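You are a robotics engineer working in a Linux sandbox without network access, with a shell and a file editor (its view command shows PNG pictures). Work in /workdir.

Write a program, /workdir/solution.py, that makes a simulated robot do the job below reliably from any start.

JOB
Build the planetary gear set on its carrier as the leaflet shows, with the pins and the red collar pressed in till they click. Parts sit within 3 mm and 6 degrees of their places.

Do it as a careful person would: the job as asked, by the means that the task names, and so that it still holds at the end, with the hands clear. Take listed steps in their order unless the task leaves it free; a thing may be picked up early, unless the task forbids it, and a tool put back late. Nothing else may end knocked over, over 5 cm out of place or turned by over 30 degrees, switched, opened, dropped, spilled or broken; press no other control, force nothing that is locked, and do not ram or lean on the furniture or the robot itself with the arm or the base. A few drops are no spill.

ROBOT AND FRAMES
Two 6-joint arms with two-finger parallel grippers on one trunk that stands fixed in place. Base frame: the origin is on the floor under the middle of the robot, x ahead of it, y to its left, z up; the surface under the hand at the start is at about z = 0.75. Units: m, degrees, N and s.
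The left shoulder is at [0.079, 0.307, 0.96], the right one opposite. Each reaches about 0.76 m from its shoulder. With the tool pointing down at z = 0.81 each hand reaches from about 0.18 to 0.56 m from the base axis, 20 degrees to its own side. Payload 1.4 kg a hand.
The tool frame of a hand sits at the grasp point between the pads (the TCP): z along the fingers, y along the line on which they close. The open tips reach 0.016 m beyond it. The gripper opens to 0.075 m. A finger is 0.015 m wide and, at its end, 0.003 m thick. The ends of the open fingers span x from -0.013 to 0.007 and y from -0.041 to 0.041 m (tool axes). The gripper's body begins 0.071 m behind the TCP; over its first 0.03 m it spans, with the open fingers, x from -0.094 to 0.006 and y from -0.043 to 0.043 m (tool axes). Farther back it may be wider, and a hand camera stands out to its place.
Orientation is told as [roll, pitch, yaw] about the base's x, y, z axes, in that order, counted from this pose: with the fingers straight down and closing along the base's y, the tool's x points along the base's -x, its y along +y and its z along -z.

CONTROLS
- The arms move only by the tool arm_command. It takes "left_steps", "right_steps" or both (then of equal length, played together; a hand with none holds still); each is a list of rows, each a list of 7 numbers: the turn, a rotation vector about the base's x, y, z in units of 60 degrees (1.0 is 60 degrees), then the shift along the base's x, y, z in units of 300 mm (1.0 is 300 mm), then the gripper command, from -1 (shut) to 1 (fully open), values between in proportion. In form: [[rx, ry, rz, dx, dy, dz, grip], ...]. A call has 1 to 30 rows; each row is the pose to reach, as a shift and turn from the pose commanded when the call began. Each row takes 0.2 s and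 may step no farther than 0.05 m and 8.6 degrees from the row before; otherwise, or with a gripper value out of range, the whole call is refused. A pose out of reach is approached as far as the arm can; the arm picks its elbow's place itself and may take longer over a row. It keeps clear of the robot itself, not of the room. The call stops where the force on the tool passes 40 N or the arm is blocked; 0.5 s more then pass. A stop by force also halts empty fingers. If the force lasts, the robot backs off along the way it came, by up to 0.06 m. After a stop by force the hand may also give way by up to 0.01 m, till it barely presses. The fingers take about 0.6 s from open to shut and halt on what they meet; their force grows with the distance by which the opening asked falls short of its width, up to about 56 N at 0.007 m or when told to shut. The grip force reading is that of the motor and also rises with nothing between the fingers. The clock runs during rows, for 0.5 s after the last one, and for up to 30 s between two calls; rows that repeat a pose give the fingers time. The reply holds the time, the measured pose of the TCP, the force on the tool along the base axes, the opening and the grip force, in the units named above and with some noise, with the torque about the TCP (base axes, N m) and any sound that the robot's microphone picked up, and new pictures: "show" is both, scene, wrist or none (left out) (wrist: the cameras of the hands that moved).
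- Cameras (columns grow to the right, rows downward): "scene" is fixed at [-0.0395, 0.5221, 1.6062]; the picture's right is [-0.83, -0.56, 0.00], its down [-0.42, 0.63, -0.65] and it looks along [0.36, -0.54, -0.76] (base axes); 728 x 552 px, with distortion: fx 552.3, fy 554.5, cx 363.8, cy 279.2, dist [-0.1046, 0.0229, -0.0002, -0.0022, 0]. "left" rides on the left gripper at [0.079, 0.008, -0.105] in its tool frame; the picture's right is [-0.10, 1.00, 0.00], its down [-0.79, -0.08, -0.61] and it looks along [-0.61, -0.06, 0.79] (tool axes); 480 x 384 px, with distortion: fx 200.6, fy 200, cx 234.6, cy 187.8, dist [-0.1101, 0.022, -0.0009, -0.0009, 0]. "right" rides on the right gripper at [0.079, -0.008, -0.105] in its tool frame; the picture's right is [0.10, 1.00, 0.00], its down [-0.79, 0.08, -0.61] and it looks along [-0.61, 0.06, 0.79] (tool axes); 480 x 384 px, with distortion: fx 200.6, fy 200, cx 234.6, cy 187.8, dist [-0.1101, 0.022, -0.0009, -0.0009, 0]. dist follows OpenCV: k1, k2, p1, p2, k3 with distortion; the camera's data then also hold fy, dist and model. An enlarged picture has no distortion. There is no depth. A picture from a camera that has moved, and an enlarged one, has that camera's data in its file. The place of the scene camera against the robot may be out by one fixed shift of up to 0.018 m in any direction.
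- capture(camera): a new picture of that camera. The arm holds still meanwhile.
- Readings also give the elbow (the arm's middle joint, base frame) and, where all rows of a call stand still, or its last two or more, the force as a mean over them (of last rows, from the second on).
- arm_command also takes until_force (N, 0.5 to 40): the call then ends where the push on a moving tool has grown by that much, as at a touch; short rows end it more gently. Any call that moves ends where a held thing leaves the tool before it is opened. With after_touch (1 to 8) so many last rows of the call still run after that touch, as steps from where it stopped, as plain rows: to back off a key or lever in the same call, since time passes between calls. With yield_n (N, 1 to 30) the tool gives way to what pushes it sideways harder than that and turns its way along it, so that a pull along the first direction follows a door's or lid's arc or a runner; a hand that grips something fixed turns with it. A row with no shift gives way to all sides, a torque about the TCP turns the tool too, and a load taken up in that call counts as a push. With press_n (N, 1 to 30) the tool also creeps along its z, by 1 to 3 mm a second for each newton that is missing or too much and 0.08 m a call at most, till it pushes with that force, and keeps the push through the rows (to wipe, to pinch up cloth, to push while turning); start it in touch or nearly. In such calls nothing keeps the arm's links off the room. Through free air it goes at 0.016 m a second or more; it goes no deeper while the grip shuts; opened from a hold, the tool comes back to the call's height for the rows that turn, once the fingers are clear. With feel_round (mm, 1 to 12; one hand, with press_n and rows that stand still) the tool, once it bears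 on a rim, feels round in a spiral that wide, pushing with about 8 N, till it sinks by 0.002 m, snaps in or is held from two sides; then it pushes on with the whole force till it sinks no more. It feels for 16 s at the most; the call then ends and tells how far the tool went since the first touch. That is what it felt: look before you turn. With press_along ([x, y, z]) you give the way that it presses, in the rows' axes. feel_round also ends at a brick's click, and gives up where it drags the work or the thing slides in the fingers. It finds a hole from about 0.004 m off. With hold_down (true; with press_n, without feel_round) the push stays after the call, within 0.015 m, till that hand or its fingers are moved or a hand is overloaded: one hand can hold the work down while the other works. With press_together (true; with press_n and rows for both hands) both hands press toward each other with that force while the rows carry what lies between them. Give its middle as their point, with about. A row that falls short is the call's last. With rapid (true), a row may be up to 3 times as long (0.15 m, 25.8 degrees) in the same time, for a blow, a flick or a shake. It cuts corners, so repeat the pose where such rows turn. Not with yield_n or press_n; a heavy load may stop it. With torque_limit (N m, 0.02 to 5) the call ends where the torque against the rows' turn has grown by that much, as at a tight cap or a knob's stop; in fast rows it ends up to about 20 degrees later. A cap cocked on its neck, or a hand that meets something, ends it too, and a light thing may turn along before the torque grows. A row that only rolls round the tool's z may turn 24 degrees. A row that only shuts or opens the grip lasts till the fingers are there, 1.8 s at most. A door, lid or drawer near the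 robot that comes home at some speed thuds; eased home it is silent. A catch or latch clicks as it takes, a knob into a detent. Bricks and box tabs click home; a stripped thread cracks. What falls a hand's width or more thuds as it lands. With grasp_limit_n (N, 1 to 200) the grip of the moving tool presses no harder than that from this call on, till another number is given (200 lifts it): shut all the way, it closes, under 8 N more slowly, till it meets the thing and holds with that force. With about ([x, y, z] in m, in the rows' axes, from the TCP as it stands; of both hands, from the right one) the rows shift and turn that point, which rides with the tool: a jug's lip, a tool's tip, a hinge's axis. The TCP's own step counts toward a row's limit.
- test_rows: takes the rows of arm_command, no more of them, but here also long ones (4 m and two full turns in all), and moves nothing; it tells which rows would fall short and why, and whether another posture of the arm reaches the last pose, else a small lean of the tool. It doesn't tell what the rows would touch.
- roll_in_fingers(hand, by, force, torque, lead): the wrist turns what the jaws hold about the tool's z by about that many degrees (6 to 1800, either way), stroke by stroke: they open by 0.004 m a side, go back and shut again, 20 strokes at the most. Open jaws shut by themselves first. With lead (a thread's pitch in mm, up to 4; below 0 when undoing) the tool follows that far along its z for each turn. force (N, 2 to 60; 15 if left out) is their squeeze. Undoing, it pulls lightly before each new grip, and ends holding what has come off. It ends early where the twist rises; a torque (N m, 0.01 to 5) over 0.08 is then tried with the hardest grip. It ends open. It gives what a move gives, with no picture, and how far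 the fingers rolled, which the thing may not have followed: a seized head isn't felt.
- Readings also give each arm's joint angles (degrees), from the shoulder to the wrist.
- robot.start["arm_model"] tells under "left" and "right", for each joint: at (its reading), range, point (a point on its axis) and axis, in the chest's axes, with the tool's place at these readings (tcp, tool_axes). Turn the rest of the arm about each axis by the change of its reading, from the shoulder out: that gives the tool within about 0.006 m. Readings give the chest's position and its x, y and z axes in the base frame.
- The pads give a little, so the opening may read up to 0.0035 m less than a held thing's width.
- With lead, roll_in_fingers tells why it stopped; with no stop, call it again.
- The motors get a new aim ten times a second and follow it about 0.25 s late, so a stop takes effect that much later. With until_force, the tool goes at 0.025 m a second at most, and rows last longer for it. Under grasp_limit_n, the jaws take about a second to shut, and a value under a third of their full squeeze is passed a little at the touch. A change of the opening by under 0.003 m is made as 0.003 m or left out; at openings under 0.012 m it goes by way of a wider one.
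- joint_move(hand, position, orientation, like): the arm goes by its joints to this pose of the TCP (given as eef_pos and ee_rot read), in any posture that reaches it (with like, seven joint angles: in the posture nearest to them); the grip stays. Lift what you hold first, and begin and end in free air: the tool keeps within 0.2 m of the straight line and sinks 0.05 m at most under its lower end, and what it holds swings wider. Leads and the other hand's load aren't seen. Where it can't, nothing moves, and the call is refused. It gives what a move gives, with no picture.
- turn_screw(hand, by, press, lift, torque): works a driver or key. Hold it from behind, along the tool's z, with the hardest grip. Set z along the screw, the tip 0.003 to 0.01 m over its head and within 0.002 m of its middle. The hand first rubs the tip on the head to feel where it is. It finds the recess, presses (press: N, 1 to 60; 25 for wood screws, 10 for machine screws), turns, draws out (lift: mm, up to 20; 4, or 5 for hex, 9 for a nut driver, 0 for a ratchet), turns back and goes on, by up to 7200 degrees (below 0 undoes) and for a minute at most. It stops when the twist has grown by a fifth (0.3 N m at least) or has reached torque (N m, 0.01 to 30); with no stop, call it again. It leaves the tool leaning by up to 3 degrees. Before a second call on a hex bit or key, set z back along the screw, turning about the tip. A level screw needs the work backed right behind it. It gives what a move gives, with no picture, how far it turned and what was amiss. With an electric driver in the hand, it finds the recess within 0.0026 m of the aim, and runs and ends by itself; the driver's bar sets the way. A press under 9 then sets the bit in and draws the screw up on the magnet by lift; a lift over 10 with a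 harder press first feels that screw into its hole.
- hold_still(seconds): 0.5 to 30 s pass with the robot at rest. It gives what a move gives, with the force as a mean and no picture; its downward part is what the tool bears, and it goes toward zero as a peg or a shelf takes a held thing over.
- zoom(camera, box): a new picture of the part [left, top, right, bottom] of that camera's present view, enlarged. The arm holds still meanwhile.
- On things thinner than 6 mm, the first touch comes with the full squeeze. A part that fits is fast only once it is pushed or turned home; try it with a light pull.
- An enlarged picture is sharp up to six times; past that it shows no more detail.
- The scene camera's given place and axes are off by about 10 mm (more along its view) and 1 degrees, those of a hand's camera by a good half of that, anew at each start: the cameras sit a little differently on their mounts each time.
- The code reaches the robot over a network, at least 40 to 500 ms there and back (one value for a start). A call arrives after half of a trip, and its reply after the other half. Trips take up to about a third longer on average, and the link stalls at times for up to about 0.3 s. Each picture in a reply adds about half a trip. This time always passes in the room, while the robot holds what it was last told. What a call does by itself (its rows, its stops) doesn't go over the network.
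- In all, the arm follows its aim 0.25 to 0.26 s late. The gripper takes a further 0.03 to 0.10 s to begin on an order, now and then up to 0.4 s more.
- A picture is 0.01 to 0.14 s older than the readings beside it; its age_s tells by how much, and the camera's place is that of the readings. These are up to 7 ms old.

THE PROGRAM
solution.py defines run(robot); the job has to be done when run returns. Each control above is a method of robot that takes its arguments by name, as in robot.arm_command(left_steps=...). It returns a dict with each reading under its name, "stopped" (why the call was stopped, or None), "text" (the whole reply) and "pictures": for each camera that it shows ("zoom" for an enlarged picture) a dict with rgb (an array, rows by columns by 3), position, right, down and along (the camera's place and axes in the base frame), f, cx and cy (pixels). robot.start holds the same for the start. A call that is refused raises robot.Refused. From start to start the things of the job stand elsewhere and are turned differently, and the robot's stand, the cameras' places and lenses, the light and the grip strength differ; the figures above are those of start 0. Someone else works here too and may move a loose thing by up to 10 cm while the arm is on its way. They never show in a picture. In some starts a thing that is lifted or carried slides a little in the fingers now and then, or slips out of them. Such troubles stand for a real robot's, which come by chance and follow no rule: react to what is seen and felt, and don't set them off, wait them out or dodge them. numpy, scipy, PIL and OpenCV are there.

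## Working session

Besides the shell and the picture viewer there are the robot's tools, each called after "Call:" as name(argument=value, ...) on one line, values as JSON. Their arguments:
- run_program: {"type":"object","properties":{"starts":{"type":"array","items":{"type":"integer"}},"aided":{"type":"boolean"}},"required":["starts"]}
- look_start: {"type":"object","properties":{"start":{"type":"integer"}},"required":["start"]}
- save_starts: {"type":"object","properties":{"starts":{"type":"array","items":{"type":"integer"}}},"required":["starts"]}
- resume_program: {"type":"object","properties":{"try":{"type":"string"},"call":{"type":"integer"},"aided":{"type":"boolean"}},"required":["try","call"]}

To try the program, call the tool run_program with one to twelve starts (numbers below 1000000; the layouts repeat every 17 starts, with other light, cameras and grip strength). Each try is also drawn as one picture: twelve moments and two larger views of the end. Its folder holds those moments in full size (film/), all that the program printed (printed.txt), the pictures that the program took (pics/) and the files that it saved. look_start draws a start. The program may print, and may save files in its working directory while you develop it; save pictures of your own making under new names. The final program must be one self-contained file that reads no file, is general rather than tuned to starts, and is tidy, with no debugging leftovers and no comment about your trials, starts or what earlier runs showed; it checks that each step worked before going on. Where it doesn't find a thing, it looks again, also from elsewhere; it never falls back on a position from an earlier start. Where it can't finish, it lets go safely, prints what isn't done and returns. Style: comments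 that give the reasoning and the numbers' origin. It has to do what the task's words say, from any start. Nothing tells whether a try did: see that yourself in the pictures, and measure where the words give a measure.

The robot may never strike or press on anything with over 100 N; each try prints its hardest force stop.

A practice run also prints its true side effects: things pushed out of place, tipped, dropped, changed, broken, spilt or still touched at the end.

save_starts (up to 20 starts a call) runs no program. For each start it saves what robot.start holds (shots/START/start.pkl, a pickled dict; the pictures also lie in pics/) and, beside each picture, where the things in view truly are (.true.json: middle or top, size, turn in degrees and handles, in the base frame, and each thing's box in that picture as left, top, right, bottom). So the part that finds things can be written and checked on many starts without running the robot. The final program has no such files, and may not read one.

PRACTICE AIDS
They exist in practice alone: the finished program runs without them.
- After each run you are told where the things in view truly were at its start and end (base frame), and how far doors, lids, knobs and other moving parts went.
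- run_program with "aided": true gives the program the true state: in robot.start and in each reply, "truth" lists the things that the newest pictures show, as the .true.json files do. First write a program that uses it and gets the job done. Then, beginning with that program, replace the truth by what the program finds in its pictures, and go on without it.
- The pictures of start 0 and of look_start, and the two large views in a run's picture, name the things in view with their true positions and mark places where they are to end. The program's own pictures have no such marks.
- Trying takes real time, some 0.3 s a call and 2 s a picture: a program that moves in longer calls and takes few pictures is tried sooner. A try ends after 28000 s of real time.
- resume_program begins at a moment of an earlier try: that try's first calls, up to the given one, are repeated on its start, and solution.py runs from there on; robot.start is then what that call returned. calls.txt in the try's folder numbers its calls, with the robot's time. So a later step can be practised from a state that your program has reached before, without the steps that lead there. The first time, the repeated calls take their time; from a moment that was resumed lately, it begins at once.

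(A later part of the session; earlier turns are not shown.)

Call:
run_program(starts=[86,87,89,91,93,95,96,98,100], aided=true)

```text
start 86: the program ran to its end; ended at 1540 s after 717 calls; force stops 2, the hardest at 40 N; side effects: none; picture: runs/040_start86/film.png
truly, at the start (base frame, m): needle thrust bearing middle [0.305, -0.088, 0.764], turned -90.0 degrees; centre gear middle [0.261, -0.297, 0.761], turned -122.0 degrees; planet pinion middle [0.415, 0.178, 0.76], turned -129.0 degrees; planet pinion middle [0.263, 0.158, 0.76], turned 96.0 degrees; planet pinion middle [0.563, -0.144, 0.76], turned 84.0 degrees; planet pinion middle [0.445, 0.292, 0.76], turned 93.0 degrees; ring gear middle [0.425, -0.255, 0.76], turned -23.0 degrees; star plate middle [0.305, 0.006, 0.764], turned -45.0 degrees; pinion pin middle [0.465, 0.18, 0.756], turned 103.0 degrees; pinion pin middle [0.53, 0.213, 0.756], turned -56.0 degrees; pinion pin middle [0.496, 0.362, 0.756], turned 61.0 degrees; pinion pin middle [0.441, 0.227, 0.756], turned 174.0 degrees; lock collar middle [0.302, -0.227, 0.756], turned 151.0 degrees; bore plug middle [0.31, 0.456, 0.76], turned -90.0 degrees; bore plug middle [0.31, 0.404, 0.76], turned -90.0 degrees; bore plug middle [0.31, 0.508, 0.76], turned -90.0 degrees
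truly, at the end (base frame, m): needle thrust bearing middle [0.305, -0.088, 0.764], turned -90.0 degrees; centre gear middle [0.261, -0.297, 0.761], turned -122.0 degrees; planet pinion middle [0.401, 0.182, 0.76], turned -125.0 degrees; planet pinion middle [0.263, 0.158, 0.76], turned 96.0 degrees; planet pinion middle [0.563, -0.144, 0.76], turned 84.0 degrees; planet pinion middle [0.445, 0.292, 0.76], turned 93.0 degrees; ring gear middle [0.425, -0.255, 0.76], turned -23.0 degrees; star plate middle [0.305, 0.006, 0.764], turned -45.0 degrees; pinion pin middle [0.495, -0.03, 0.792], turned 177.0 degrees; pinion pin middle [0.425, -0.03, 0.792], turned 155.0 degrees; pinion pin middle [0.46, 0.005, 0.792], turned 177.0 degrees; pinion pin middle [0.401, -0.021, 0.8], turned 149.0 degrees; lock collar middle [0.302, -0.227, 0.756], turned 151.0 degrees; bore plug middle [0.31, 0.404, 0.76], turned -90.0 degrees; bore plug middle [0.31, 0.456, 0.76], turned -90.0 degrees; bore plug middle [0.31, 0.508, 0.76], turned -90.0 degrees
CRASH
Not in place: pin (1), bearing (1), centre gear (1), pinion (4), ring gear (1), star plate (1), collar (1)

start 87: the program ran to its end; ended at 2304 s after 1106 calls; force stops 0; side effects: none; picture: runs/040_start87/film.png
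truly, at the start (base frame, m): needle thrust bearing middle [0.305, -0.138, 0.764], turned -90.0 degrees; centre gear middle [0.273, -0.297, 0.761], turned 166.0 degrees; planet pinion middle [0.261, 0.188, 0.76], turned -136.0 degrees; planet pinion middle [0.442, 0.167, 0.76], turned -75.0 degrees; planet pinion middle [0.526, 0.183, 0.76], turned -105.0 degrees; planet pinion middle [0.514, 0.064, 0.76], turned -178.0 degrees; ring gear middle [0.443, -0.306, 0.76], turned -23.0 degrees; star plate middle [0.305, -0.044, 0.764], turned -45.0 degrees; pinion pin middle [0.403, 0.028, 0.756], turned -136.0 degrees; pinion pin middle [0.394, -0.137, 0.756], turned 13.0 degrees; pinion pin middle [0.396, 0.077, 0.756], turned -47.0 degrees; pinion pin middle [0.466, 0.062, 0.756], turned 90.0 degrees; lock collar middle [0.298, -0.401, 0.756], turned -169.0 degrees; bore plug middle [0.31, 0.354, 0.76], turned -90.0 degrees; bore plug middle [0.31, 0.406, 0.76], turned -90.0 degrees; bore plug middle [0.31, 0.458, 0.76], turned -90.0 degrees
truly, at the end (base frame, m): needle thrust bearing middle [0.46, -0.079, 0.784], turned -118.0 degrees; centre gear middle [0.561, -0.042, 0.772], turned -23.0 degrees; planet pinion middle [0.261, 0.188, 0.76], turned -136.0 degrees; planet pinion middle [0.442, 0.167, 0.76], turned -75.0 degrees; planet pinion middle [0.526, 0.183, 0.76], turned -105.0 degrees; planet pinion middle [0.514, 0.064, 0.76], turned -178.0 degrees; ring gear middle [0.449, -0.306, 0.76], turned -22.0 degrees; star plate middle [0.305, -0.044, 0.764], turned -45.0 degrees; pinion pin middle [0.426, -0.079, 0.792], turned -103.0 degrees; pinion pin middle [0.495, -0.079, 0.792], turned -16.0 degrees; pinion pin middle [0.46, -0.115, 0.792], turned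 -101.0 degrees; pinion pin middle [0.46, -0.044, 0.792], turned 86.0 degrees; lock collar middle [0.298, -0.401, 0.756], turned -169.0 degrees; bore plug middle [0.31, 0.406, 0.76], turned -90.0 degrees; bore plug middle [0.31, 0.458, 0.76], turned -90.0 degrees; bore plug middle [0.31, 0.354, 0.76], turned -90.0 degrees
CRASH
Not in place: centre gear (1), pinion (4), ring gear (1), star plate (1), collar (1)

start 89: the program ran to its end; ended at 2449 s after 1224 calls; force stops 0; side effects: none; picture: runs/040_start89/film.png
truly, at the start (base frame, m): needle thrust bearing middle [0.345, 0.012, 0.764], turned -89.0 degrees; centre gear middle [0.348, -0.1, 0.761], turned 60.0 degrees; planet pinion middle [0.667, 0.331, 0.76], turned 4.0 degrees; planet pinion middle [0.497, 0.392, 0.76], turned -19.0 degrees; planet pinion middle [0.515, 0.179, 0.76], turned -156.0 degrees; planet pinion middle [0.506, 0.242, 0.76], turned 31.0 degrees; ring gear middle [0.482, -0.155, 0.76], turned 2.0 degrees; star plate middle [0.355, 0.106, 0.764], turned -45.0 degrees; pinion pin middle [0.546, 0.327, 0.756], turned -6.0 degrees; pinion pin middle [0.441, 0.196, 0.756], turned 169.0 degrees; pinion pin middle [0.315, 0.24, 0.756], turned 144.0 degrees; pinion pin middle [0.503, 0.45, 0.756], turned 104.0 degrees; lock collar middle [0.37, -0.207, 0.756], turned -96.0 degrees; bore plug middle [0.36, 0.504, 0.76], turned -90.0 degrees; bore plug middle [0.36, 0.556, 0.76], turned -90.0 degrees; bore plug middle [0.36, 0.608, 0.76], turned -90.0 degrees
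truly, at the end (base frame, m): needle thrust bearing middle [0.51, 0.07, 0.784], turned -43.0 degrees; centre gear middle [0.51, 0.07, 0.797], turned 91.0 degrees; planet pinion middle [0.545, 0.07, 0.792], turned -1.0 degrees; planet pinion middle [0.475, 0.07, 0.792], turned 31.0 degrees; planet pinion middle [0.514, -0.085, 0.767], turned -121.0 degrees; planet pinion middle [0.577, 0.765, 0.767], turned -71.0 degrees; ring gear middle [0.482, -0.155, 0.76], turned 2.0 degrees; star plate middle [0.355, 0.106, 0.764], turned -45.0 degrees; pinion pin middle [0.51, 0.105, 0.792], turned 71.0 degrees; pinion pin middle [0.475, 0.07, 0.792], turned 70.0 degrees; pinion pin middle [0.51, 0.035, 0.792], turned 70.0 degrees; pinion pin middle [0.545, 0.07, 0.792], turned -177.0 degrees; lock collar middle [0.37, -0.207, 0.756], turned -96.0 degrees; bore plug middle [0.36, 0.504, 0.76], turned -90.0 degrees; bore plug middle [0.36, 0.556, 0.76], turned -90.0 degrees; bore plug middle [0.36, 0.608, 0.76], turned -90.0 degrees
CRASH
Not in place: pinion (2), ring gear (1), star plate (1), collar (1)

start 91: the program ran to its end; ended at 2403 s after 1259 calls; force stops 0; side effects: none; picture: runs/040_start91/film.png
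truly, at the start (base frame, m): needle thrust bearing middle [0.345, -0.041, 0.764], turned -85.0 degrees; centre gear middle [0.32, -0.289, 0.761], turned -180.0 degrees; planet pinion middle [0.324, 0.39, 0.76], turned 81.0 degrees; planet pinion middle [0.48, 0.175, 0.76], turned 30.0 degrees; planet pinion middle [0.301, 0.293, 0.76], turned -120.0 degrees; planet pinion middle [0.478, 0.329, 0.76], turned -138.0 degrees; ring gear middle [0.458, -0.213, 0.76], turned -76.0 degrees; star plate middle [0.355, 0.056, 0.764], turned -45.0 degrees; pinion pin middle [0.637, 0.305, 0.756], turned 80.0 degrees; pinion pin middle [0.586, 0.337, 0.756], turned 52.0 degrees; pinion pin middle [0.541, 0.195, 0.756], turned -37.0 degrees; pinion pin middle [0.554, -0.094, 0.756], turned 75.0 degrees; lock collar middle [0.317, -0.154, 0.756], turned -90.0 degrees; planet carrier middle [0.51, 0.02, 0.786], turned -90.0 degrees; bore plug middle [0.36, 0.454, 0.76], turned -90.0 degrees; bore plug middle [0.36, 0.506, 0.76], turned -90.0 degrees
truly, at the end (base frame, m): needle thrust bearing middle [0.509, 0.02, 0.784], turned 85.0 degrees; centre gear middle [0.51, 0.021, 0.797], turned -98.0 degrees; planet pinion middle [0.544, 0.021, 0.792], turned 41.0 degrees; planet pinion middle [0.51, 0.055, 0.792], turned -19.0 degrees; planet pinion middle [0.51, -0.014, 0.792], turned -139.0 degrees; planet pinion middle [0.475, 0.02, 0.792], turned -138.0 degrees; ring gear middle [0.509, 0.021, 0.792], turned -42.0 degrees; star plate middle [0.51, 0.02, 0.804], turned -89.0 degrees; pinion pin middle [0.545, 0.02, 0.792], turned 120.0 degrees; pinion pin middle [0.51, 0.055, 0.792], turned 166.0 degrees; pinion pin middle [0.51, -0.015, 0.792], turned -3.0 degrees;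 pinion pin middle [0.475, 0.02, 0.792], turned -89.0 degrees; lock collar middle [0.51, 0.02, 0.814], turned -54.0 degrees; bore plug middle [0.36, 0.454, 0.76], turned -90.0 degrees; bore plug middle [0.36, 0.506, 0.76], turned -90.0 degrees; bore plug middle [0.36, 0.558, 0.76], turned -90.0 degrees
The gear set is built.

start 93: the program ran to its end; ended at 2295 s after 1214 calls; force stops 0; side effects: none; picture: runs/040_start93/film.png
truly, at the start (base frame, m): needle thrust bearing middle [0.355, -0.088, 0.764], turned -90.0 degrees; centre gear middle [0.324, -0.208, 0.761], turned 134.0 degrees; planet pinion middle [0.526, -0.162, 0.76], turned 96.0 degrees; planet pinion middle [0.564, 0.301, 0.76], turned 146.0 degrees; planet pinion middle [0.484, 0.182, 0.76], turned 86.0 degrees; planet pinion middle [0.49, 0.259, 0.76], turned 127.0 degrees; ring gear middle [0.488, -0.28, 0.76], turned -148.0 degrees; star plate middle [0.355, 0.006, 0.764], turned -45.0 degrees; pinion pin middle [0.598, 0.114, 0.756], turned -122.0 degrees; pinion pin middle [0.407, 0.133, 0.756], turned -94.0 degrees; pinion pin middle [0.449, -0.144, 0.756], turned -1.0 degrees; pinion pin middle [0.609, -0.08, 0.756], turned 112.0 degrees; lock collar middle [0.307, -0.348, 0.756], turned 174.0 degrees; planet carrier middle [0.51, -0.03, 0.786], turned -90.0 degrees; bore plug middle [0.36, 0.404, 0.76], turned -90.0 degrees; bore plug middle [0.36, 0.456, 0.76], turned -90.0 degrees
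truly, at the end (base frame, m): needle thrust bearing middle [0.51, -0.03, 0.784], turned -61.0 degrees; centre gear middle [0.511, -0.03, 0.797], turned 156.0 degrees; planet pinion middle [0.475, -0.03, 0.792], turned 90.0 degrees; planet pinion middle [0.545, -0.03, 0.792], turned 150.0 degrees; planet pinion middle [0.511, 0.005, 0.792], turned 3.0 degrees; planet pinion middle [0.51, -0.065, 0.792], turned 29.0 degrees; ring gear middle [0.51, -0.03, 0.792], turned 171.0 degrees; star plate middle [0.51, -0.03, 0.804], turned -90.0 degrees; pinion pin middle [0.475, -0.03, 0.792], turned 100.0 degrees; pinion pin middle [0.511, 0.005, 0.792], turned 146.0 degrees; pinion pin middle [0.51, -0.065, 0.792], turned 137.0 degrees; pinion pin middle [0.546, -0.03, 0.792], turned 124.0 degrees; lock collar middle [0.51, -0.03, 0.814], turned -122.0 degrees; bore plug middle [0.36, 0.404, 0.76], turned -90.0 degrees; bore plug middle [0.36, 0.456, 0.76], turned -90.0 degrees; bore plug middle [0.36, 0.508, 0.76], turned -90.0 degrees
The gear set is built.

start 95: the program ran to its end; ended at 1942 s after 826 calls; force stops 0; side effects: none; picture: runs/040_start95/film.png
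truly, at the start (base frame, m): needle thrust bearing middle [0.305, -0.088, 0.764], turned -90.0 degrees; centre gear middle [0.262, -0.231, 0.761], turned 138.0 degrees; planet pinion middle [0.526, 0.227, 0.76], turned 90.0 degrees; planet pinion middle [0.432, 0.199, 0.76], turned -92.0 degrees; planet pinion middle [0.451, -0.172, 0.76], turned -66.0 degrees; planet pinion middle [0.492, 0.308, 0.76], turned -169.0 degrees; ring gear middle [0.371, -0.284, 0.76], turned -93.0 degrees; star plate middle [0.305, 0.006, 0.764], turned -45.0 degrees; pinion pin middle [0.436, 0.333, 0.756], turned -138.0 degrees; pinion pin middle [0.25, 0.117, 0.756], turned 10.0 degrees; pinion pin middle [0.369, 0.188, 0.756], turned 77.0 degrees; pinion pin middle [0.271, 0.201, 0.756], turned -172.0 degrees; lock collar middle [0.278, -0.151, 0.756], turned 125.0 degrees; planet carrier middle [0.46, -0.03, 0.786], turned -90.0 degrees; bore plug middle [0.31, 0.404, 0.76], turned -90.0 degrees; leaflet middle [0.689, -0.094, 0.883], turned -89.0 degrees
truly, at the end (base frame, m): needle thrust bearing middle [0.305, -0.088, 0.764], turned -90.0 degrees; centre gear middle [0.262, -0.231, 0.761], turned 138.0 degrees; planet pinion middle [0.526, 0.227, 0.76], turned 90.0 degrees; planet pinion middle [0.419, 0.203, 0.76], turned -88.0 degrees; planet pinion middle [0.451, -0.172, 0.76], turned -66.0 degrees; planet pinion middle [0.492, 0.308, 0.76], turned -169.0 degrees; ring gear middle [0.371, -0.284, 0.76], turned -93.0 degrees; star plate middle [0.305, 0.006, 0.764], turned -45.0 degrees; pinion pin middle [0.432, -0.047, 0.8], turned 53.0 degrees; pinion pin middle [0.425, -0.03, 0.792], turned -24.0 degrees; pinion pin middle [0.46, -0.065, 0.792], turned 54.0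 degrees; pinion pin middle [0.495, -0.03, 0.792], turned 38.0 degrees; lock collar middle [0.278, -0.151, 0.756], turned 125.0 degrees; bore plug middle [0.31, 0.404, 0.76], turned -90.0 degrees; bore plug middle [0.31, 0.456, 0.76], turned -90.0 degrees; bore plug middle [0.31, 0.508, 0.76], turned -90.0 degrees
CRASH
Not in place: pin (1), bearing (1), centre gear (1), pinion (4), ring gear (1), star plate (1), collar (1)

start 96: the program ran to its end; ended at 2387 s after 1241 calls; force stops 0; side effects: none; picture: runs/040_start96/film.png
truly, at the start (base frame, m): needle thrust bearing middle [0.305, -0.088, 0.764], turned -90.0 degrees; centre gear middle [0.49, -0.207, 0.761], turned -8.0 degrees; planet pinion middle [0.386, 0.259, 0.76], turned 163.0 degrees; planet pinion middle [0.609, 0.287, 0.76], turned -110.0 degrees; planet pinion middle [0.35, 0.327, 0.76], turned 72.0 degrees; planet pinion middle [0.249, 0.169, 0.76], turned -99.0 degrees; ring gear middle [0.455, -0.33, 0.76], turned -43.0 degrees; star plate middle [0.305, 0.006, 0.764], turned -45.0 degrees; pinion pin middle [0.449, 0.089, 0.756], turned 58.0 degrees; pinion pin middle [0.535, 0.079, 0.756], turned 169.0 degrees; pinion pin middle [0.442, 0.158, 0.756], turned 116.0 degrees; pinion pin middle [0.554, -0.08, 0.756], turned -60.0 degrees; lock collar middle [0.309, -0.32, 0.756], turned 63.0 degrees; bore plug middle [0.31, 0.404, 0.76], turned -90.0 degrees; bore plug middle [0.31, 0.456, 0.76], turned -90.0 degrees; bore plug middle [0.31, 0.508, 0.76], turned -90.0 degrees
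truly, at the end (base frame, m): needle thrust bearing middle [0.46, -0.03, 0.784], turned -136.0 degrees; centre gear middle [0.46, -0.03, 0.797], turned 48.0 degrees; planet pinion middle [0.46, 0.005, 0.792], turned 57.0 degrees; planet pinion middle [0.424, -0.03, 0.792], turned -124.0 degrees; planet pinion middle [0.459, -0.065, 0.792], turned -66.0 degrees; planet pinion middle [0.494, -0.03, 0.792], turned 114.0 degrees; ring gear middle [0.459, -0.03, 0.792], turned -20.0 degrees; star plate middle [0.493, 0.058, 0.756], turned -65.0 degrees; pinion pin middle [0.495, -0.03, 0.792], turned 147.0 degrees; pinion pin middle [0.424, -0.03, 0.792], turned 93.0 degrees; pinion pin middle [0.46, 0.005, 0.792], turned 28.0 degrees; pinion pin middle [0.459, -0.065, 0.792], turned 15.0 degrees; lock collar middle [0.46, -0.03, 0.814], turned 116.0 degrees; bore plug middle [0.31, 0.404, 0.76], turned -90.0 degrees; bore plug middle [0.31, 0.456, 0.76], turned -90.0 degrees; bore plug middle [0.31, 0.508, 0.76], turned -90.0 degrees
The gear set is built.

start 98: the program ran to its end; ended at 2275 s after 1148 calls; force stops 0; side effects: none; picture: runs/040_start98/film.png
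truly, at the start (base frame, m): needle thrust bearing middle [0.304, -0.048, 0.764], turned -86.0 degrees; centre gear middle [0.289, -0.23, 0.761], turned -78.0 degrees; planet pinion middle [0.386, 0.365, 0.76], turned 65.0 degrees; planet pinion middle [0.259, 0.327, 0.76], turned -87.0 degrees; planet pinion middle [0.45, 0.165, 0.76], turned 80.0 degrees; planet pinion middle [0.265, 0.264, 0.76], turned 178.0 degrees; ring gear middle [0.485, -0.223, 0.76], turned -159.0 degrees; star plate middle [0.305, 0.056, 0.764], turned -45.0 degrees; pinion pin middle [0.247, 0.165, 0.756], turned -65.0 degrees; pinion pin middle [0.525, 0.223, 0.756], turned -95.0 degrees; pinion pin middle [0.473, 0.309, 0.756], turned 45.0 degrees; pinion pin middle [0.548, 0.183, 0.756], turned 176.0 degrees; lock collar middle [0.52, -0.089, 0.756], turned 104.0 degrees; bore plug middle [0.31, 0.454, 0.76], turned -90.0 degrees; bore plug middle [0.31, 0.506, 0.76], turned -90.0 degrees; bore plug middle [0.31, 0.558, 0.76], turned -90.0 degrees
truly, at the end (base frame, m): needle thrust bearing middle [0.46, 0.02, 0.784], turned 154.0 degrees; centre gear middle [0.46, 0.021, 0.797], turned -86.0 degrees; planet pinion middle [0.46, 0.055, 0.792], turned -37.0 degrees; planet pinion middle [0.495, 0.02, 0.792], turned -125.0 degrees; planet pinion middle [0.425, 0.02, 0.792], turned 87.0 degrees; planet pinion middle [0.46, -0.015, 0.792], turned 172.0 degrees; ring gear middle [0.448, 0.015, 0.807], turned -153.0 degrees; star plate middle [0.305, 0.056, 0.764], turned -45.0 degrees; pinion pin middle [0.495, 0.02, 0.792], turned -44.0 degrees; pinion pin middle [0.425, 0.02, 0.792], turned 118.0 degrees; pinion pin middle [0.46, -0.015, 0.792], turned -28.0 degrees; pinion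 pin middle [0.46, 0.055, 0.792], turned 47.0 degrees; lock collar middle [0.52, -0.089, 0.756], turned 104.0 degrees; bore plug middle [0.31, 0.454, 0.76], turned -90.0 degrees; bore plug middle [0.31, 0.506, 0.76], turned -90.0 degrees; bore plug middle [0.31, 0.558, 0.76], turned -90.0 degrees
CRASH
Not in place: ring gear (1), star plate (1), collar (1)

start 100: the program ran to its end; ended at 4188 s after 1747 calls; force stops 0; side effects: none; picture: runs/040_start100/film.png
truly, at the start (base frame, m): needle thrust bearing middle [0.355, 0.012, 0.764], turned -90.0 degrees; centre gear middle [0.371, -0.179, 0.761], turned -34.0 degrees; planet pinion middle [0.571, 0.355, 0.76], turned -93.0 degrees; planet pinion middle [0.483, 0.351, 0.76], turned 6.0 degrees; planet pinion middle [0.532, 0.222, 0.76], turned -108.0 degrees; planet pinion middle [0.308, 0.406, 0.76], turned 0.0 degrees; ring gear middle [0.521, -0.162, 0.76], turned 88.0 degrees; star plate middle [0.355, 0.106, 0.764], turned -45.0 degrees; pinion pin middle [0.422, 0.372, 0.756], turned -52.0 degrees; pinion pin middle [0.338, 0.287, 0.756], turned 132.0 degrees; pinion pin middle [0.509, 0.286, 0.756], turned -79.0 degrees; pinion pin middle [0.439, -0.034, 0.756], turned -50.0 degrees; lock collar middle [0.425, -0.244, 0.756], turned -93.0 degrees; bore plug middle [0.36, 0.504, 0.76], turned -90.0 degrees; bore plug middle [0.36, 0.556, 0.76], turned -90.0 degrees; bore plug middle [0.36, 0.608, 0.76], turned -90.0 degrees
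truly, at the end (base frame, m): needle thrust bearing middle [0.355, 0.012, 0.764], turned -90.0 degrees; centre gear middle [0.371, -0.179, 0.761], turned -34.0 degrees; planet pinion middle [0.571, 0.355, 0.76], turned -93.0 degrees; planet pinion middle [0.483, 0.351, 0.76], turned 6.0 degrees; planet pinion middle [0.589, 0.29, 0.76], turned -97.0 degrees; planet pinion middle [0.308, 0.406, 0.76], turned 0.0 degrees; ring gear middle [0.521, -0.162, 0.76], turned 88.0 degrees; star plate middle [0.355, 0.106, 0.764], turned -45.0 degrees; pinion pin middle [0.545, 0.07, 0.792], turned 161.0 degrees; pinion pin middle [0.51, 0.105, 0.792], turned 156.0 degrees; pinion pin middle [0.475, 0.07, 0.792], turned 101.0 degrees; pinion pin middle [0.437, 0.037, 0.768], turned -19.0 degrees; lock collar middle [0.425, -0.244, 0.756], turned -93.0 degrees; bore plug middle [0.36, 0.504, 0.76], turned -90.0 degrees; bore plug middle [0.36, 0.556, 0.76], turned -90.0 degrees; bore plug middle [0.36, 0.608, 0.76], turned -90.0 degrees
Stopped: a pin cannot be found
Not in place: pin (1), bearing (1), centre gear (1), pinion (4), ring gear (1), star plate (1), collar (1)
```

```bash
cd /workdir && cat drop; ls runs | tail -15; wc -l src/*.py; cat src/m9_job.py
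```

```text
{86: {'pin': 3, 'bearing': 2}, 87: {'pin': 1, 'centre': 2, 'pinion': 1}, 89: {'pinion': 4}, 91: {'bearing': 1, 'ring': 2}, 93: {'centre': 1, 'star': 2}, 95: {'pin': 1, 'collar': 2}, 96: {'star': 1, 'collar': 1}, 98: {'ring': 1, 'collar': 1}, 100: {'pinion': 1, 'ring': 1, 'star': 1}}039_start63
039_start65
039_start67
039_start71
039_start82
039_start84
040_start100
040_start86
040_start87
040_start89
040_start91
040_start93
040_start95
040_start96
040_start98
   114 src/m1_geometry.py
   266 src/m2_arm.py
   262 src/m3_vision.py
   211 src/m4_parts.py
   181 src/m5_bench.py
   122 src/m6_worker.py
   206 src/m7_survey.py
   303 src/m8_handling.py
   398 src/m9_job.py
  2063 total


# ----------------------------------------------------------------------- job

# The leaflet's steps. For each kind of part: its places on the carrier, and three heights of its
# lower face above the disc: in its seat, where it first meets its guide, and from where it slides
# home by itself (None for the parts that are pressed in).
Step = namedtuple('Step', 'shape places seat entry slides')
CENTRE = np.zeros((1, 3))
STEPS = [Step(PIN, HOLES, -8, 0, None), Step(BEARING, CENTRE, 0, 35, 16),
         Step(SUN, CENTRE, 4, 35, 23), Step(PINION, HOLES, 0, 28, 16),
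         Step(RING, CENTRE, 0, 20, 15), Step(STAR, CENTRE, 21, 28, 25),
         Step(COLLAR, CENTRE, 26, 35, None)]
OFFSETS = (0, 75, -40, 35)                  # each sweep of the bench looks from other places


class Job:
    def __init__(self, robot):
        self.bench = Bench()
        self.hands = [Handler(robot, side, self.bench) for side in ('left', 'right')]
        self.setbacks = (Trouble, robot.Refused)
        self.carrier = None
        self.phase = 0.0                    # the centre gear's turn, at a full circle to a tooth
        self.missed = []                    # places at which a part was looked for in vain
        self.sweeps = 0

    def seated(self, shape):
        return [part for part in self.bench.of_kind(shape) if part.seat is not None]

    def use(self, hand):
        """Gets the other hand out of this one's way."""
        for other in self.hands:
            if other is not hand:
                other.park()
        return hand

    def nearest_hand(self, point):
        return self.use(min(self.hands, key=lambda hand: norm(hand.chain.base - point)))

    def open_seats(self, step):
        taken = [place_of(part.seat) for part in self.seated(step.shape)]
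        return [shift(place + step.seat * Z) for place in step.places
                if all(norm((place - other)[:2]) > 10 for other in taken)]

    def on_carrier(self, step):
        """Goals in all the seats that are open to a part; a gear's teeth have to mesh."""
        shape = step.shape
        count = shape.teeth[0] if shape.teeth else 4 if shape is STAR else 24
        yaws = np.arange(count) * 2 * np.pi / count
        if shape in (PINION, RING):
            # On each line of centres a tooth faces a gap, and all tooth counts divide by four.
            yaws = yaws + (np.pi * (shape is PINION) - self.phase) / count
        goals = np.vstack([seat @ spin(2, yaws) for seat in self.open_seats(step)])

        def goals_for(hand, in_hand):
            # Fingers that lean backward are for parts close to the robot; here they have no room.
            # Beyond 40 degrees the camera sees part and carrier edge on.
            lean = -np.arcsin(in_hand[0, 2]) / DEG
            return self.carrier.pose @ goals, 60 * (lean < -1) + 6 * max(0, lean - 41)
        return goals_for

    def on_bench(self, part):
        """Goals on bare mat near the carrier, where a part can be taken anew."""
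        bench = self.bench
        spots = bench.spots[::10, ::10].reshape(-1, 3)
        taken = bench.relief([part], 0)(bench.spots) < -1
        room = ndimage.distance_transform_edt(~taken)[bench.cells(spots)] * bench.CELL
        cost = norm(spots - place_of(self.carrier.pose)) / 80
        cost += (part.shape.radius + 45 - room).clip(0) / 5
        best = np.argsort(cost)[:60]
        which, yaw = grid(best, np.arange(24) * 15 * DEG)

        def goals_for(hand, in_hand):
            ways = list(attitudes(part.shape, in_hand))
            goals = np.vstack([upright(spots[which], yaw) @ way for way in ways])
            # Upright is best. A lying part is stood up most easily with its top toward the arm.
            away = (goals[:, :3, 2] * unit(place_of(goals) - hand.chain.base)).sum(1)
            up = goals[:, 2, 2]
            extra = np.tile(cost[which], len(ways)) + 20 * (1 - up) + 4 * away * (up < 0.5)
            extra[-len(which):] += 200 * (len(ways) > 1)
            return goals, extra
        return goals_for

    def choose(self, parts, goals_of):
        """The cost, grasp, hand and part by which a goal is most easily reached. A hand that has
        already looked at a part is given the edge."""
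        options = []
        for part in parts:
            goals_for, crowding = goals_of(part), self.bench.crowding(part)
            for hand in self.hands:
                cost, grasp = hand.plan(part, goals_for, crowding)
                options.append((cost - 2 * (part.studied_by == hand.side), grasp, hand, part))
        dbg.log('options', np.array([o[0] for o in options]))  #D
        return min(options, key=lambda option: option[0], default=(np.inf, None, None, None))

    def sight(self, hand):
        """Takes a picture of the carrier and the held part. Gives the view and the carrier's pose
        as this hand sees it now, which takes out the play in its joints."""
        carrier = self.carrier
        view = hand.look(place_of(carrier.pose) + 15 * Z, 78)
        held = None  #D
        if hand.held:
            hand.measure(view)
            held = dbg.LAST  #D
        outline = self.bench.outline(view, CARRIER, [carrier])
        poses = [carrier.pose] + [pose for _, pose in search(view, outline, [carrier.pose], 8)]
        fit = max((refine(view, outline, pose, belief_of(2, [0.3, 0.3, 1]), carrier.pose,
                          (9, 6, 4, 3, 2, 2)) for pose in poses), key=lambda fit: fit.support)
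        dbg.show('sight', view, fit, held)  #D
        dbg.log('carrier', fit.support, len(fit.edges), dbg.d6(carrier.pose, fit.pose))  #D
        return view, fit.pose if fit.support > 0.4 else carrier.pose

    def height_seen(self, hand, step, seat):
        """How high the held part is above its seat; infinite if it is beside it, or stands on its
        guide farther off than the chamfers reach."""
        miss = change(self.sight(hand)[1] @ seat, hand.held.pose)
        dbg.log('miss', miss[:3], miss[3:] / DEG, dbg.truth(hand.held.middle))  #D
        on_top = miss[2] > step.entry - step.seat - 0.5
        return miss[2] if norm(miss[:2]) < (2 if on_top else 7) else np.inf

    def press_in(self, hand, step, seat, goal):
        """Presses till the part clicks, which takes 10 to 20 N; beyond 25 N a part slides in the
        fingers. Gives the height above the seat at which it ends."""
        hand.clicked, entry = False, step.entry - step.seat
        hand.sink(goal, entry + np.arange(1, -10, -2))
        dbg.log('reached', change(goal, hand.tool())[2], 'entry', step.entry - step.seat)  #D
        for force in (8, 12, 16, 20, 23, 26):
            hand.push(goal, force)
            dbg.log('push', force, dbg.d6(goal, hand.tool()), hand.force, hand.clicked)  #D
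            # 12 N take a part well in, unless it stands on the rim; more would not help then.
            on_rim = force >= 12 and change(goal, hand.tool())[2] > entry - 2.5
            if hand.clicked or on_rim or hand.stopped:
                break
        self.height_seen(hand, step, seat)  #D
        return 0 if hand.clicked else np.inf

    def slide_on(self, hand, step, seat, goal):
        """Lowers the part as far as the fingers have room, feeling round where it catches.
        Gives the height above the seat at which it ends."""
        entry, slides = step.entry - step.seat, step.slides - step.seat
        above = self.bench.relief([hand.held], 0)
        overlap = -above(apply(goal, hand_hull(hand.gap + 6, hand.mount()))).min()
        lowest = np.clip(overlap, -2, slides - 4)
        height = hand.sink(goal, np.linspace(entry + 1, lowest, int((entry - lowest) / 3) + 2))
        dbg.log('reached', height, 'entry', entry, 'lowest', lowest)  #D
        height = self.height_seen(hand, step, seat)
        for _ in range(3):
            if not max(lowest, 0) + 3 < height < np.inf:
                break
            hand.feel_in(5)
            before, height = height, self.height_seen(hand, step, seat)
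            if height > before - 2:
                break
        return height

    def insert(self, hand, step):
        part, entry = hand.held, step.entry - step.seat
        # The joints let go in jerks, so a try may miss by chance. What the camera judges worst is
        # the held part's distance, so later tries vary that; mostly inward, because a stretched arm
        # slides outward on what it touches.
        for inward in np.array([0.5, 2.2, -1.2, 3.7, 0.5]) + 0.7 * (step.shape in (PIN, PINION)):
            seat = inv(self.carrier.pose) @ hand.carry(
                self.on_carrier(step), self.bench.crowding(part), entry + 21)
            dbg.log('INSERT', part.shape.name, seat[:3, 3])  #D
            dbg.drop(hand, step)  #D
            aside = shift(inward * heading(yaw_of(hand.tool())))
            for heights in ([18, 15, 12], [9, 7, 5], [3]):
                goal = aside @ self.sight(hand)[1] @ seat @ inv(hand.in_hand)
                hand.sink(goal, entry + np.array(heights))
            height = (self.slide_on if step.slides else self.press_in)(hand, step, seat, goal)
            if height < (step.slides or step.entry) - step.seat:
                hand.let_go(8)
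                part.pose = self.carrier.pose @ seat
                # Let go above its seat, it has to be seen there; else it only must not be seen
                # to have come up again.
                if not step.slides or not self.look_into(hand, step, part, [seat]):
                    if height > 2:
                        raise Missing('the %s is not in its seat' % part.shape.name, part)
                    part.seat = seat
                if part.seat is None:
                    raise Trouble('the %s is stuck above its seat' % part.shape.name)
                return
            hand.go(shift((entry + 21) * Z) @ goal)
        raise Trouble('the %s does not go in' % part.shape.name)

    def look_into(self, hand, step, part, seats, needed=0.0):
        """Looks, from up to three sides, for a part in or above one of these seats, and notes where
        it is. Tells whether it was found, with at least the support needed."""
        belief, found = belief_of([0.6, 0.6, 3], [2, 2, 8]), False
        for choice in range(3):
            hand.face(place_of(self.carrier.pose), 200, choice, ASLANT)
            view, carrier = self.sight(hand)
            fits = []
            for seat in seats:
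                for height in np.arange(0, step.entry - step.seat + 2, 2.5):
                    fit = examine(self.bench, view, part.shape, carrier @ shift(height * Z) @ seat,
                                  belief, [part])
                    if fit and fit.support > needed:
                        fit.seat = seat if change(carrier @ seat, fit.pose)[2] < 3 else None
                        fits.append(fit)
            dbg.log('SEATED', unit(view.eye - place_of(carrier))[2], np.array([[f.share * 10, change(carrier @ seats[0], f.pose)[2]] for f in fits[:6]]), dbg.truth(place_of(carrier @ seats[0]) + part.shape.height / 2 * Z))  #D
            if fits:
                fit = max(fits, key=lambda fit: fit.share - 0.1 * (fit.seat is None))
                dbg.show('seat', view, fit)  #D
                found, part.seat = True, fit.seat
                part.pose = self.carrier.pose @ (inv(carrier) @ fit.pose if fit.seat is None
                                                 else fit.seat)
            if part.seat is not None:
                break
        return found

    def read_phase(self, hand):
        """Looks from above at how the meshed gears stand."""
        if hand.face(place_of(self.carrier.pose), 200):
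            view, carrier = self.sight(hand)
            total = 0
            for part in self.seated(SUN) + self.seated(PINION):
                clarity, pose = self.bench.teeth(view, part.shape, carrier @ part.seat, [part])
                turn = part.shape.teeth[0] * yaw_of(inv(carrier) @ pose)
                total += clarity ** 2 * np.exp(1j * (turn if part.shape is SUN else np.pi - turn))
                dbg.log('phase', clarity, wrap(turn if part.shape is SUN else np.pi - turn) / DEG)  #D
            self.phase = np.angle(total)

    def advance(self, step):
        """Takes the next move toward getting one more part of this step in its place: straight
        there if that is easy enough, else to a spot from which it will be."""
        loose = [part for part in self.bench.of_kind(step.shape) if part.seat is None]
        if not loose:
            return self.hunt(step)
        loose = [part for part in loose if part.studied_by or part.doubts] or loose
        cost, grasp, hand, part = self.choose(
            [part for part in loose if part.stands], lambda part: self.on_carrier(step))
        direct = part is not None and cost < 45 + 25 * part.moves
        if not direct:
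            cost, grasp, hand, part = self.choose(loose, self.on_bench)
        if cost == np.inf:
            raise Missing('no hand reaches the %s' % step.shape.name, part)
        self.use(hand)
        if part.studied_by != hand.side:
            return hand.study(part)
        hand.grip(grasp.opening)
        if not hand.reaches(grasp.pose(part)):
            dbg.log('barred', hand.side, cost, dbg.tp(grasp.pose(part)), grasp.skew)  #D
            return part.barred.append(grasp.pose(part))
        hand.pick(part, grasp)
        if not direct:
            return hand.set_down(self.on_bench)
        self.insert(hand, step)
        if step.shape in (SUN, PINION):
            self.read_phase(hand)

    def look_on_top(self, hand, step):
        """Looks, from up to three sides, for a part that has fallen on the carrier and not into a
        seat. Gives that part or None."""
        shape, others = step.shape, [self.carrier, *self.bench.of_kind(step.shape)]
        belief = resting_belief(shape, 5) if shape is PIN else belief_of(5, 15)
        for choice in range(3):
            hand.face(place_of(self.carrier.pose), 210, choice, ASLANT)
            view, carrier = self.sight(hand)
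            poses = fallen_poses(shape, place_of(carrier), np.arange(step.seat, step.entry + 2, 7))
            parts = []
            for score, pose in search(view, lambda pose: shape.seen_from(view.eye, pose), poses,
                                      60, level=True, count=8):
                fit = examine(self.bench, view, shape, pose, belief, [self.carrier])
                dbg.log('   top', score, fit and fit.share, fit and fit.support, fit and fit.toothed, fit and Part(shape, fit.pose).middle, fit and tilt_of(fit.pose) / DEG)  #D
                if fit and merit_of(shape, fit, self.missed) > 0.7:
                    part = Part(shape, self.carrier.pose @ inv(carrier) @ fit.pose)
                    ray = unit(view.eye - part.middle)
                    if all(norm(np.cross(other.middle - part.middle, ray)) > 7 for other in others[1:]):
                        parts.append((fit.share, part, fit))
            if parts:
                _, part, fit = max(parts, key=lambda entry: entry[0])
                dbg.show('top', view, fit)  #D
                return part

    def hunt(self, step, place=None):
        """Looks for a missing part: on the carrier, round its last place, and all over the bench."""
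        bench, shape, centre = self.bench, step.shape, place_of(self.carrier.pose)
        known = len(bench.of_kind(shape))

        def found(views, least):
            for poses_at in (resting_poses, standing_poses):
                discover(bench, shape, views, poses_at, least, self.missed)
                if len(bench.of_kind(shape)) > known:
                    dbg.log('FOUND', shape.name, bench.parts[-1].middle, dbg.truth(bench.parts[-1].middle))  #D
                    return True

        def found_on_carrier():
            hand, part = self.nearest_hand(centre), Part(shape, np.eye(4))
            if not self.look_into(hand, step, part, self.open_seats(step), 0.7):
                part = self.look_on_top(hand, step)
            bench.parts += [part] * bool(part)
            if part: dbg.log('FOUND on carrier', shape.name, part.middle, tilt_of(part.pose) / DEG, part.seat is not None, dbg.truth(part.middle))  #D
            return part

        over_carrier = place is not None and norm((place - centre)[:2]) < 100
        if over_carrier and found_on_carrier():
            return
        views = []
        if place is not None:
            offsets = [0 * X, 0 * X, *110 * heading(np.arange(5) * 0.4 * np.pi)]
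            for k, offset in enumerate(offsets):
                spot = place_of(on_bench(place + offset, height=10))
                view = self.nearest_hand(spot).inspect(spot, 130, 290, k == 1)
                if view: dbg.show('hunt', view)  #D
                if view:
                    views.append(view)
                    if found([view], 0.72):
                        return
        self.sweeps += 1
        offset = OFFSETS[self.sweeps % len(OFFSETS)]
        views += [view for hand in self.hands for view in sweep(self.use(hand), offset)]
        if not (found(views, 0.72) or (not over_carrier and found_on_carrier()) or found(views, 0)):
            raise Trouble('a %s cannot be found' % shape.name)

    def back_off(self):
        for hand in self.hands:
            if hand.tool()[2, 3] < TABLE + 110:
                hand.lead = np.zeros(6)
                hand.rise(25)

    def clear_hands(self):
        """After a setback: backs off, and puts down whatever is still held."""
        self.back_off()
        for hand in self.hands:
            if hand.held:
                hand.set_down(self.on_bench)

    def prepare(self):
        for offset in OFFSETS:
            try:
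                self.carrier = survey(self.hands, self.bench, offset)
                return
            except self.setbacks as setback:
                dbg.log('TROUBLE', setback.args[0])  #D
                reason = setback
                self.back_off()
        raise reason

    def work_through(self, step):
        """Does one step of the leaflet. Every move begins with a look, so after a setback it simply
        goes on from what is then seen."""
        count, setbacks, upset, lost = len(step.places), 0, False, None
        for _ in range(60 + 30 * count):    # a part takes two to six moves when all goes well
            try:
                if upset:
                    self.clear_hands()
                    upset = False
                elif lost:
                    part, lost = lost, None
                    self.hunt(step, part.middle)
                elif len(self.seated(step.shape)) < count:
                    self.advance(step)
                else:
                    return
            except self.setbacks as setback:
                dbg.log('TROUBLE', setback.args[0])  #D
                dbg.troubled(step)  #D
                setbacks, upset = setbacks + 1, True
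                if isinstance(setback, Missing):
                    lost = setback.args[1]
                    self.bench.parts.remove(lost)
                    self.missed.append(lost.middle)
                if setbacks > 5 + 3 * count:
                    raise
        raise Trouble('the %s cannot be brought to its seat' % step.shape.name)

    def finish(self):
        """Gets both hands empty and clear, and tells what is left undone."""
        for hand in self.hands:
            with suppress(*self.setbacks):
                if hand.held:
                    self.clear_hands()
            with suppress(*self.setbacks):
                if hand.held:               # lowers it where it is till it bears on something
                    hand.sink(hand.tool(), np.arange(-4, -200, -4))
                    hand.let_go(16)
            with suppress(*self.setbacks):
                hand.park()
        left = ['%s (%d)' % (step.shape.name, len(self.open_seats(step)))
                for step in STEPS if self.open_seats(step)]
        print('Not in place: ' + ', '.join(left) if left else 'The gear set is built.')


def run(robot):
    robot = dbg.Proxy(robot)  #D
    job = Job(robot)
    dbg.begin(robot, job)  #D
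    try:
        job.prepare()
        dbg.surveyed()  #D
        for step in STEPS:
            if dbg.skip(step.shape.name): continue  #D
            job.work_through(step)
    except job.setbacks as setback:
        print('Stopped:', setback.args[0])
    except Exception: dbg.log(dbg.traceback.format_exc()); print('CRASH')  #D
    job.finish()
```

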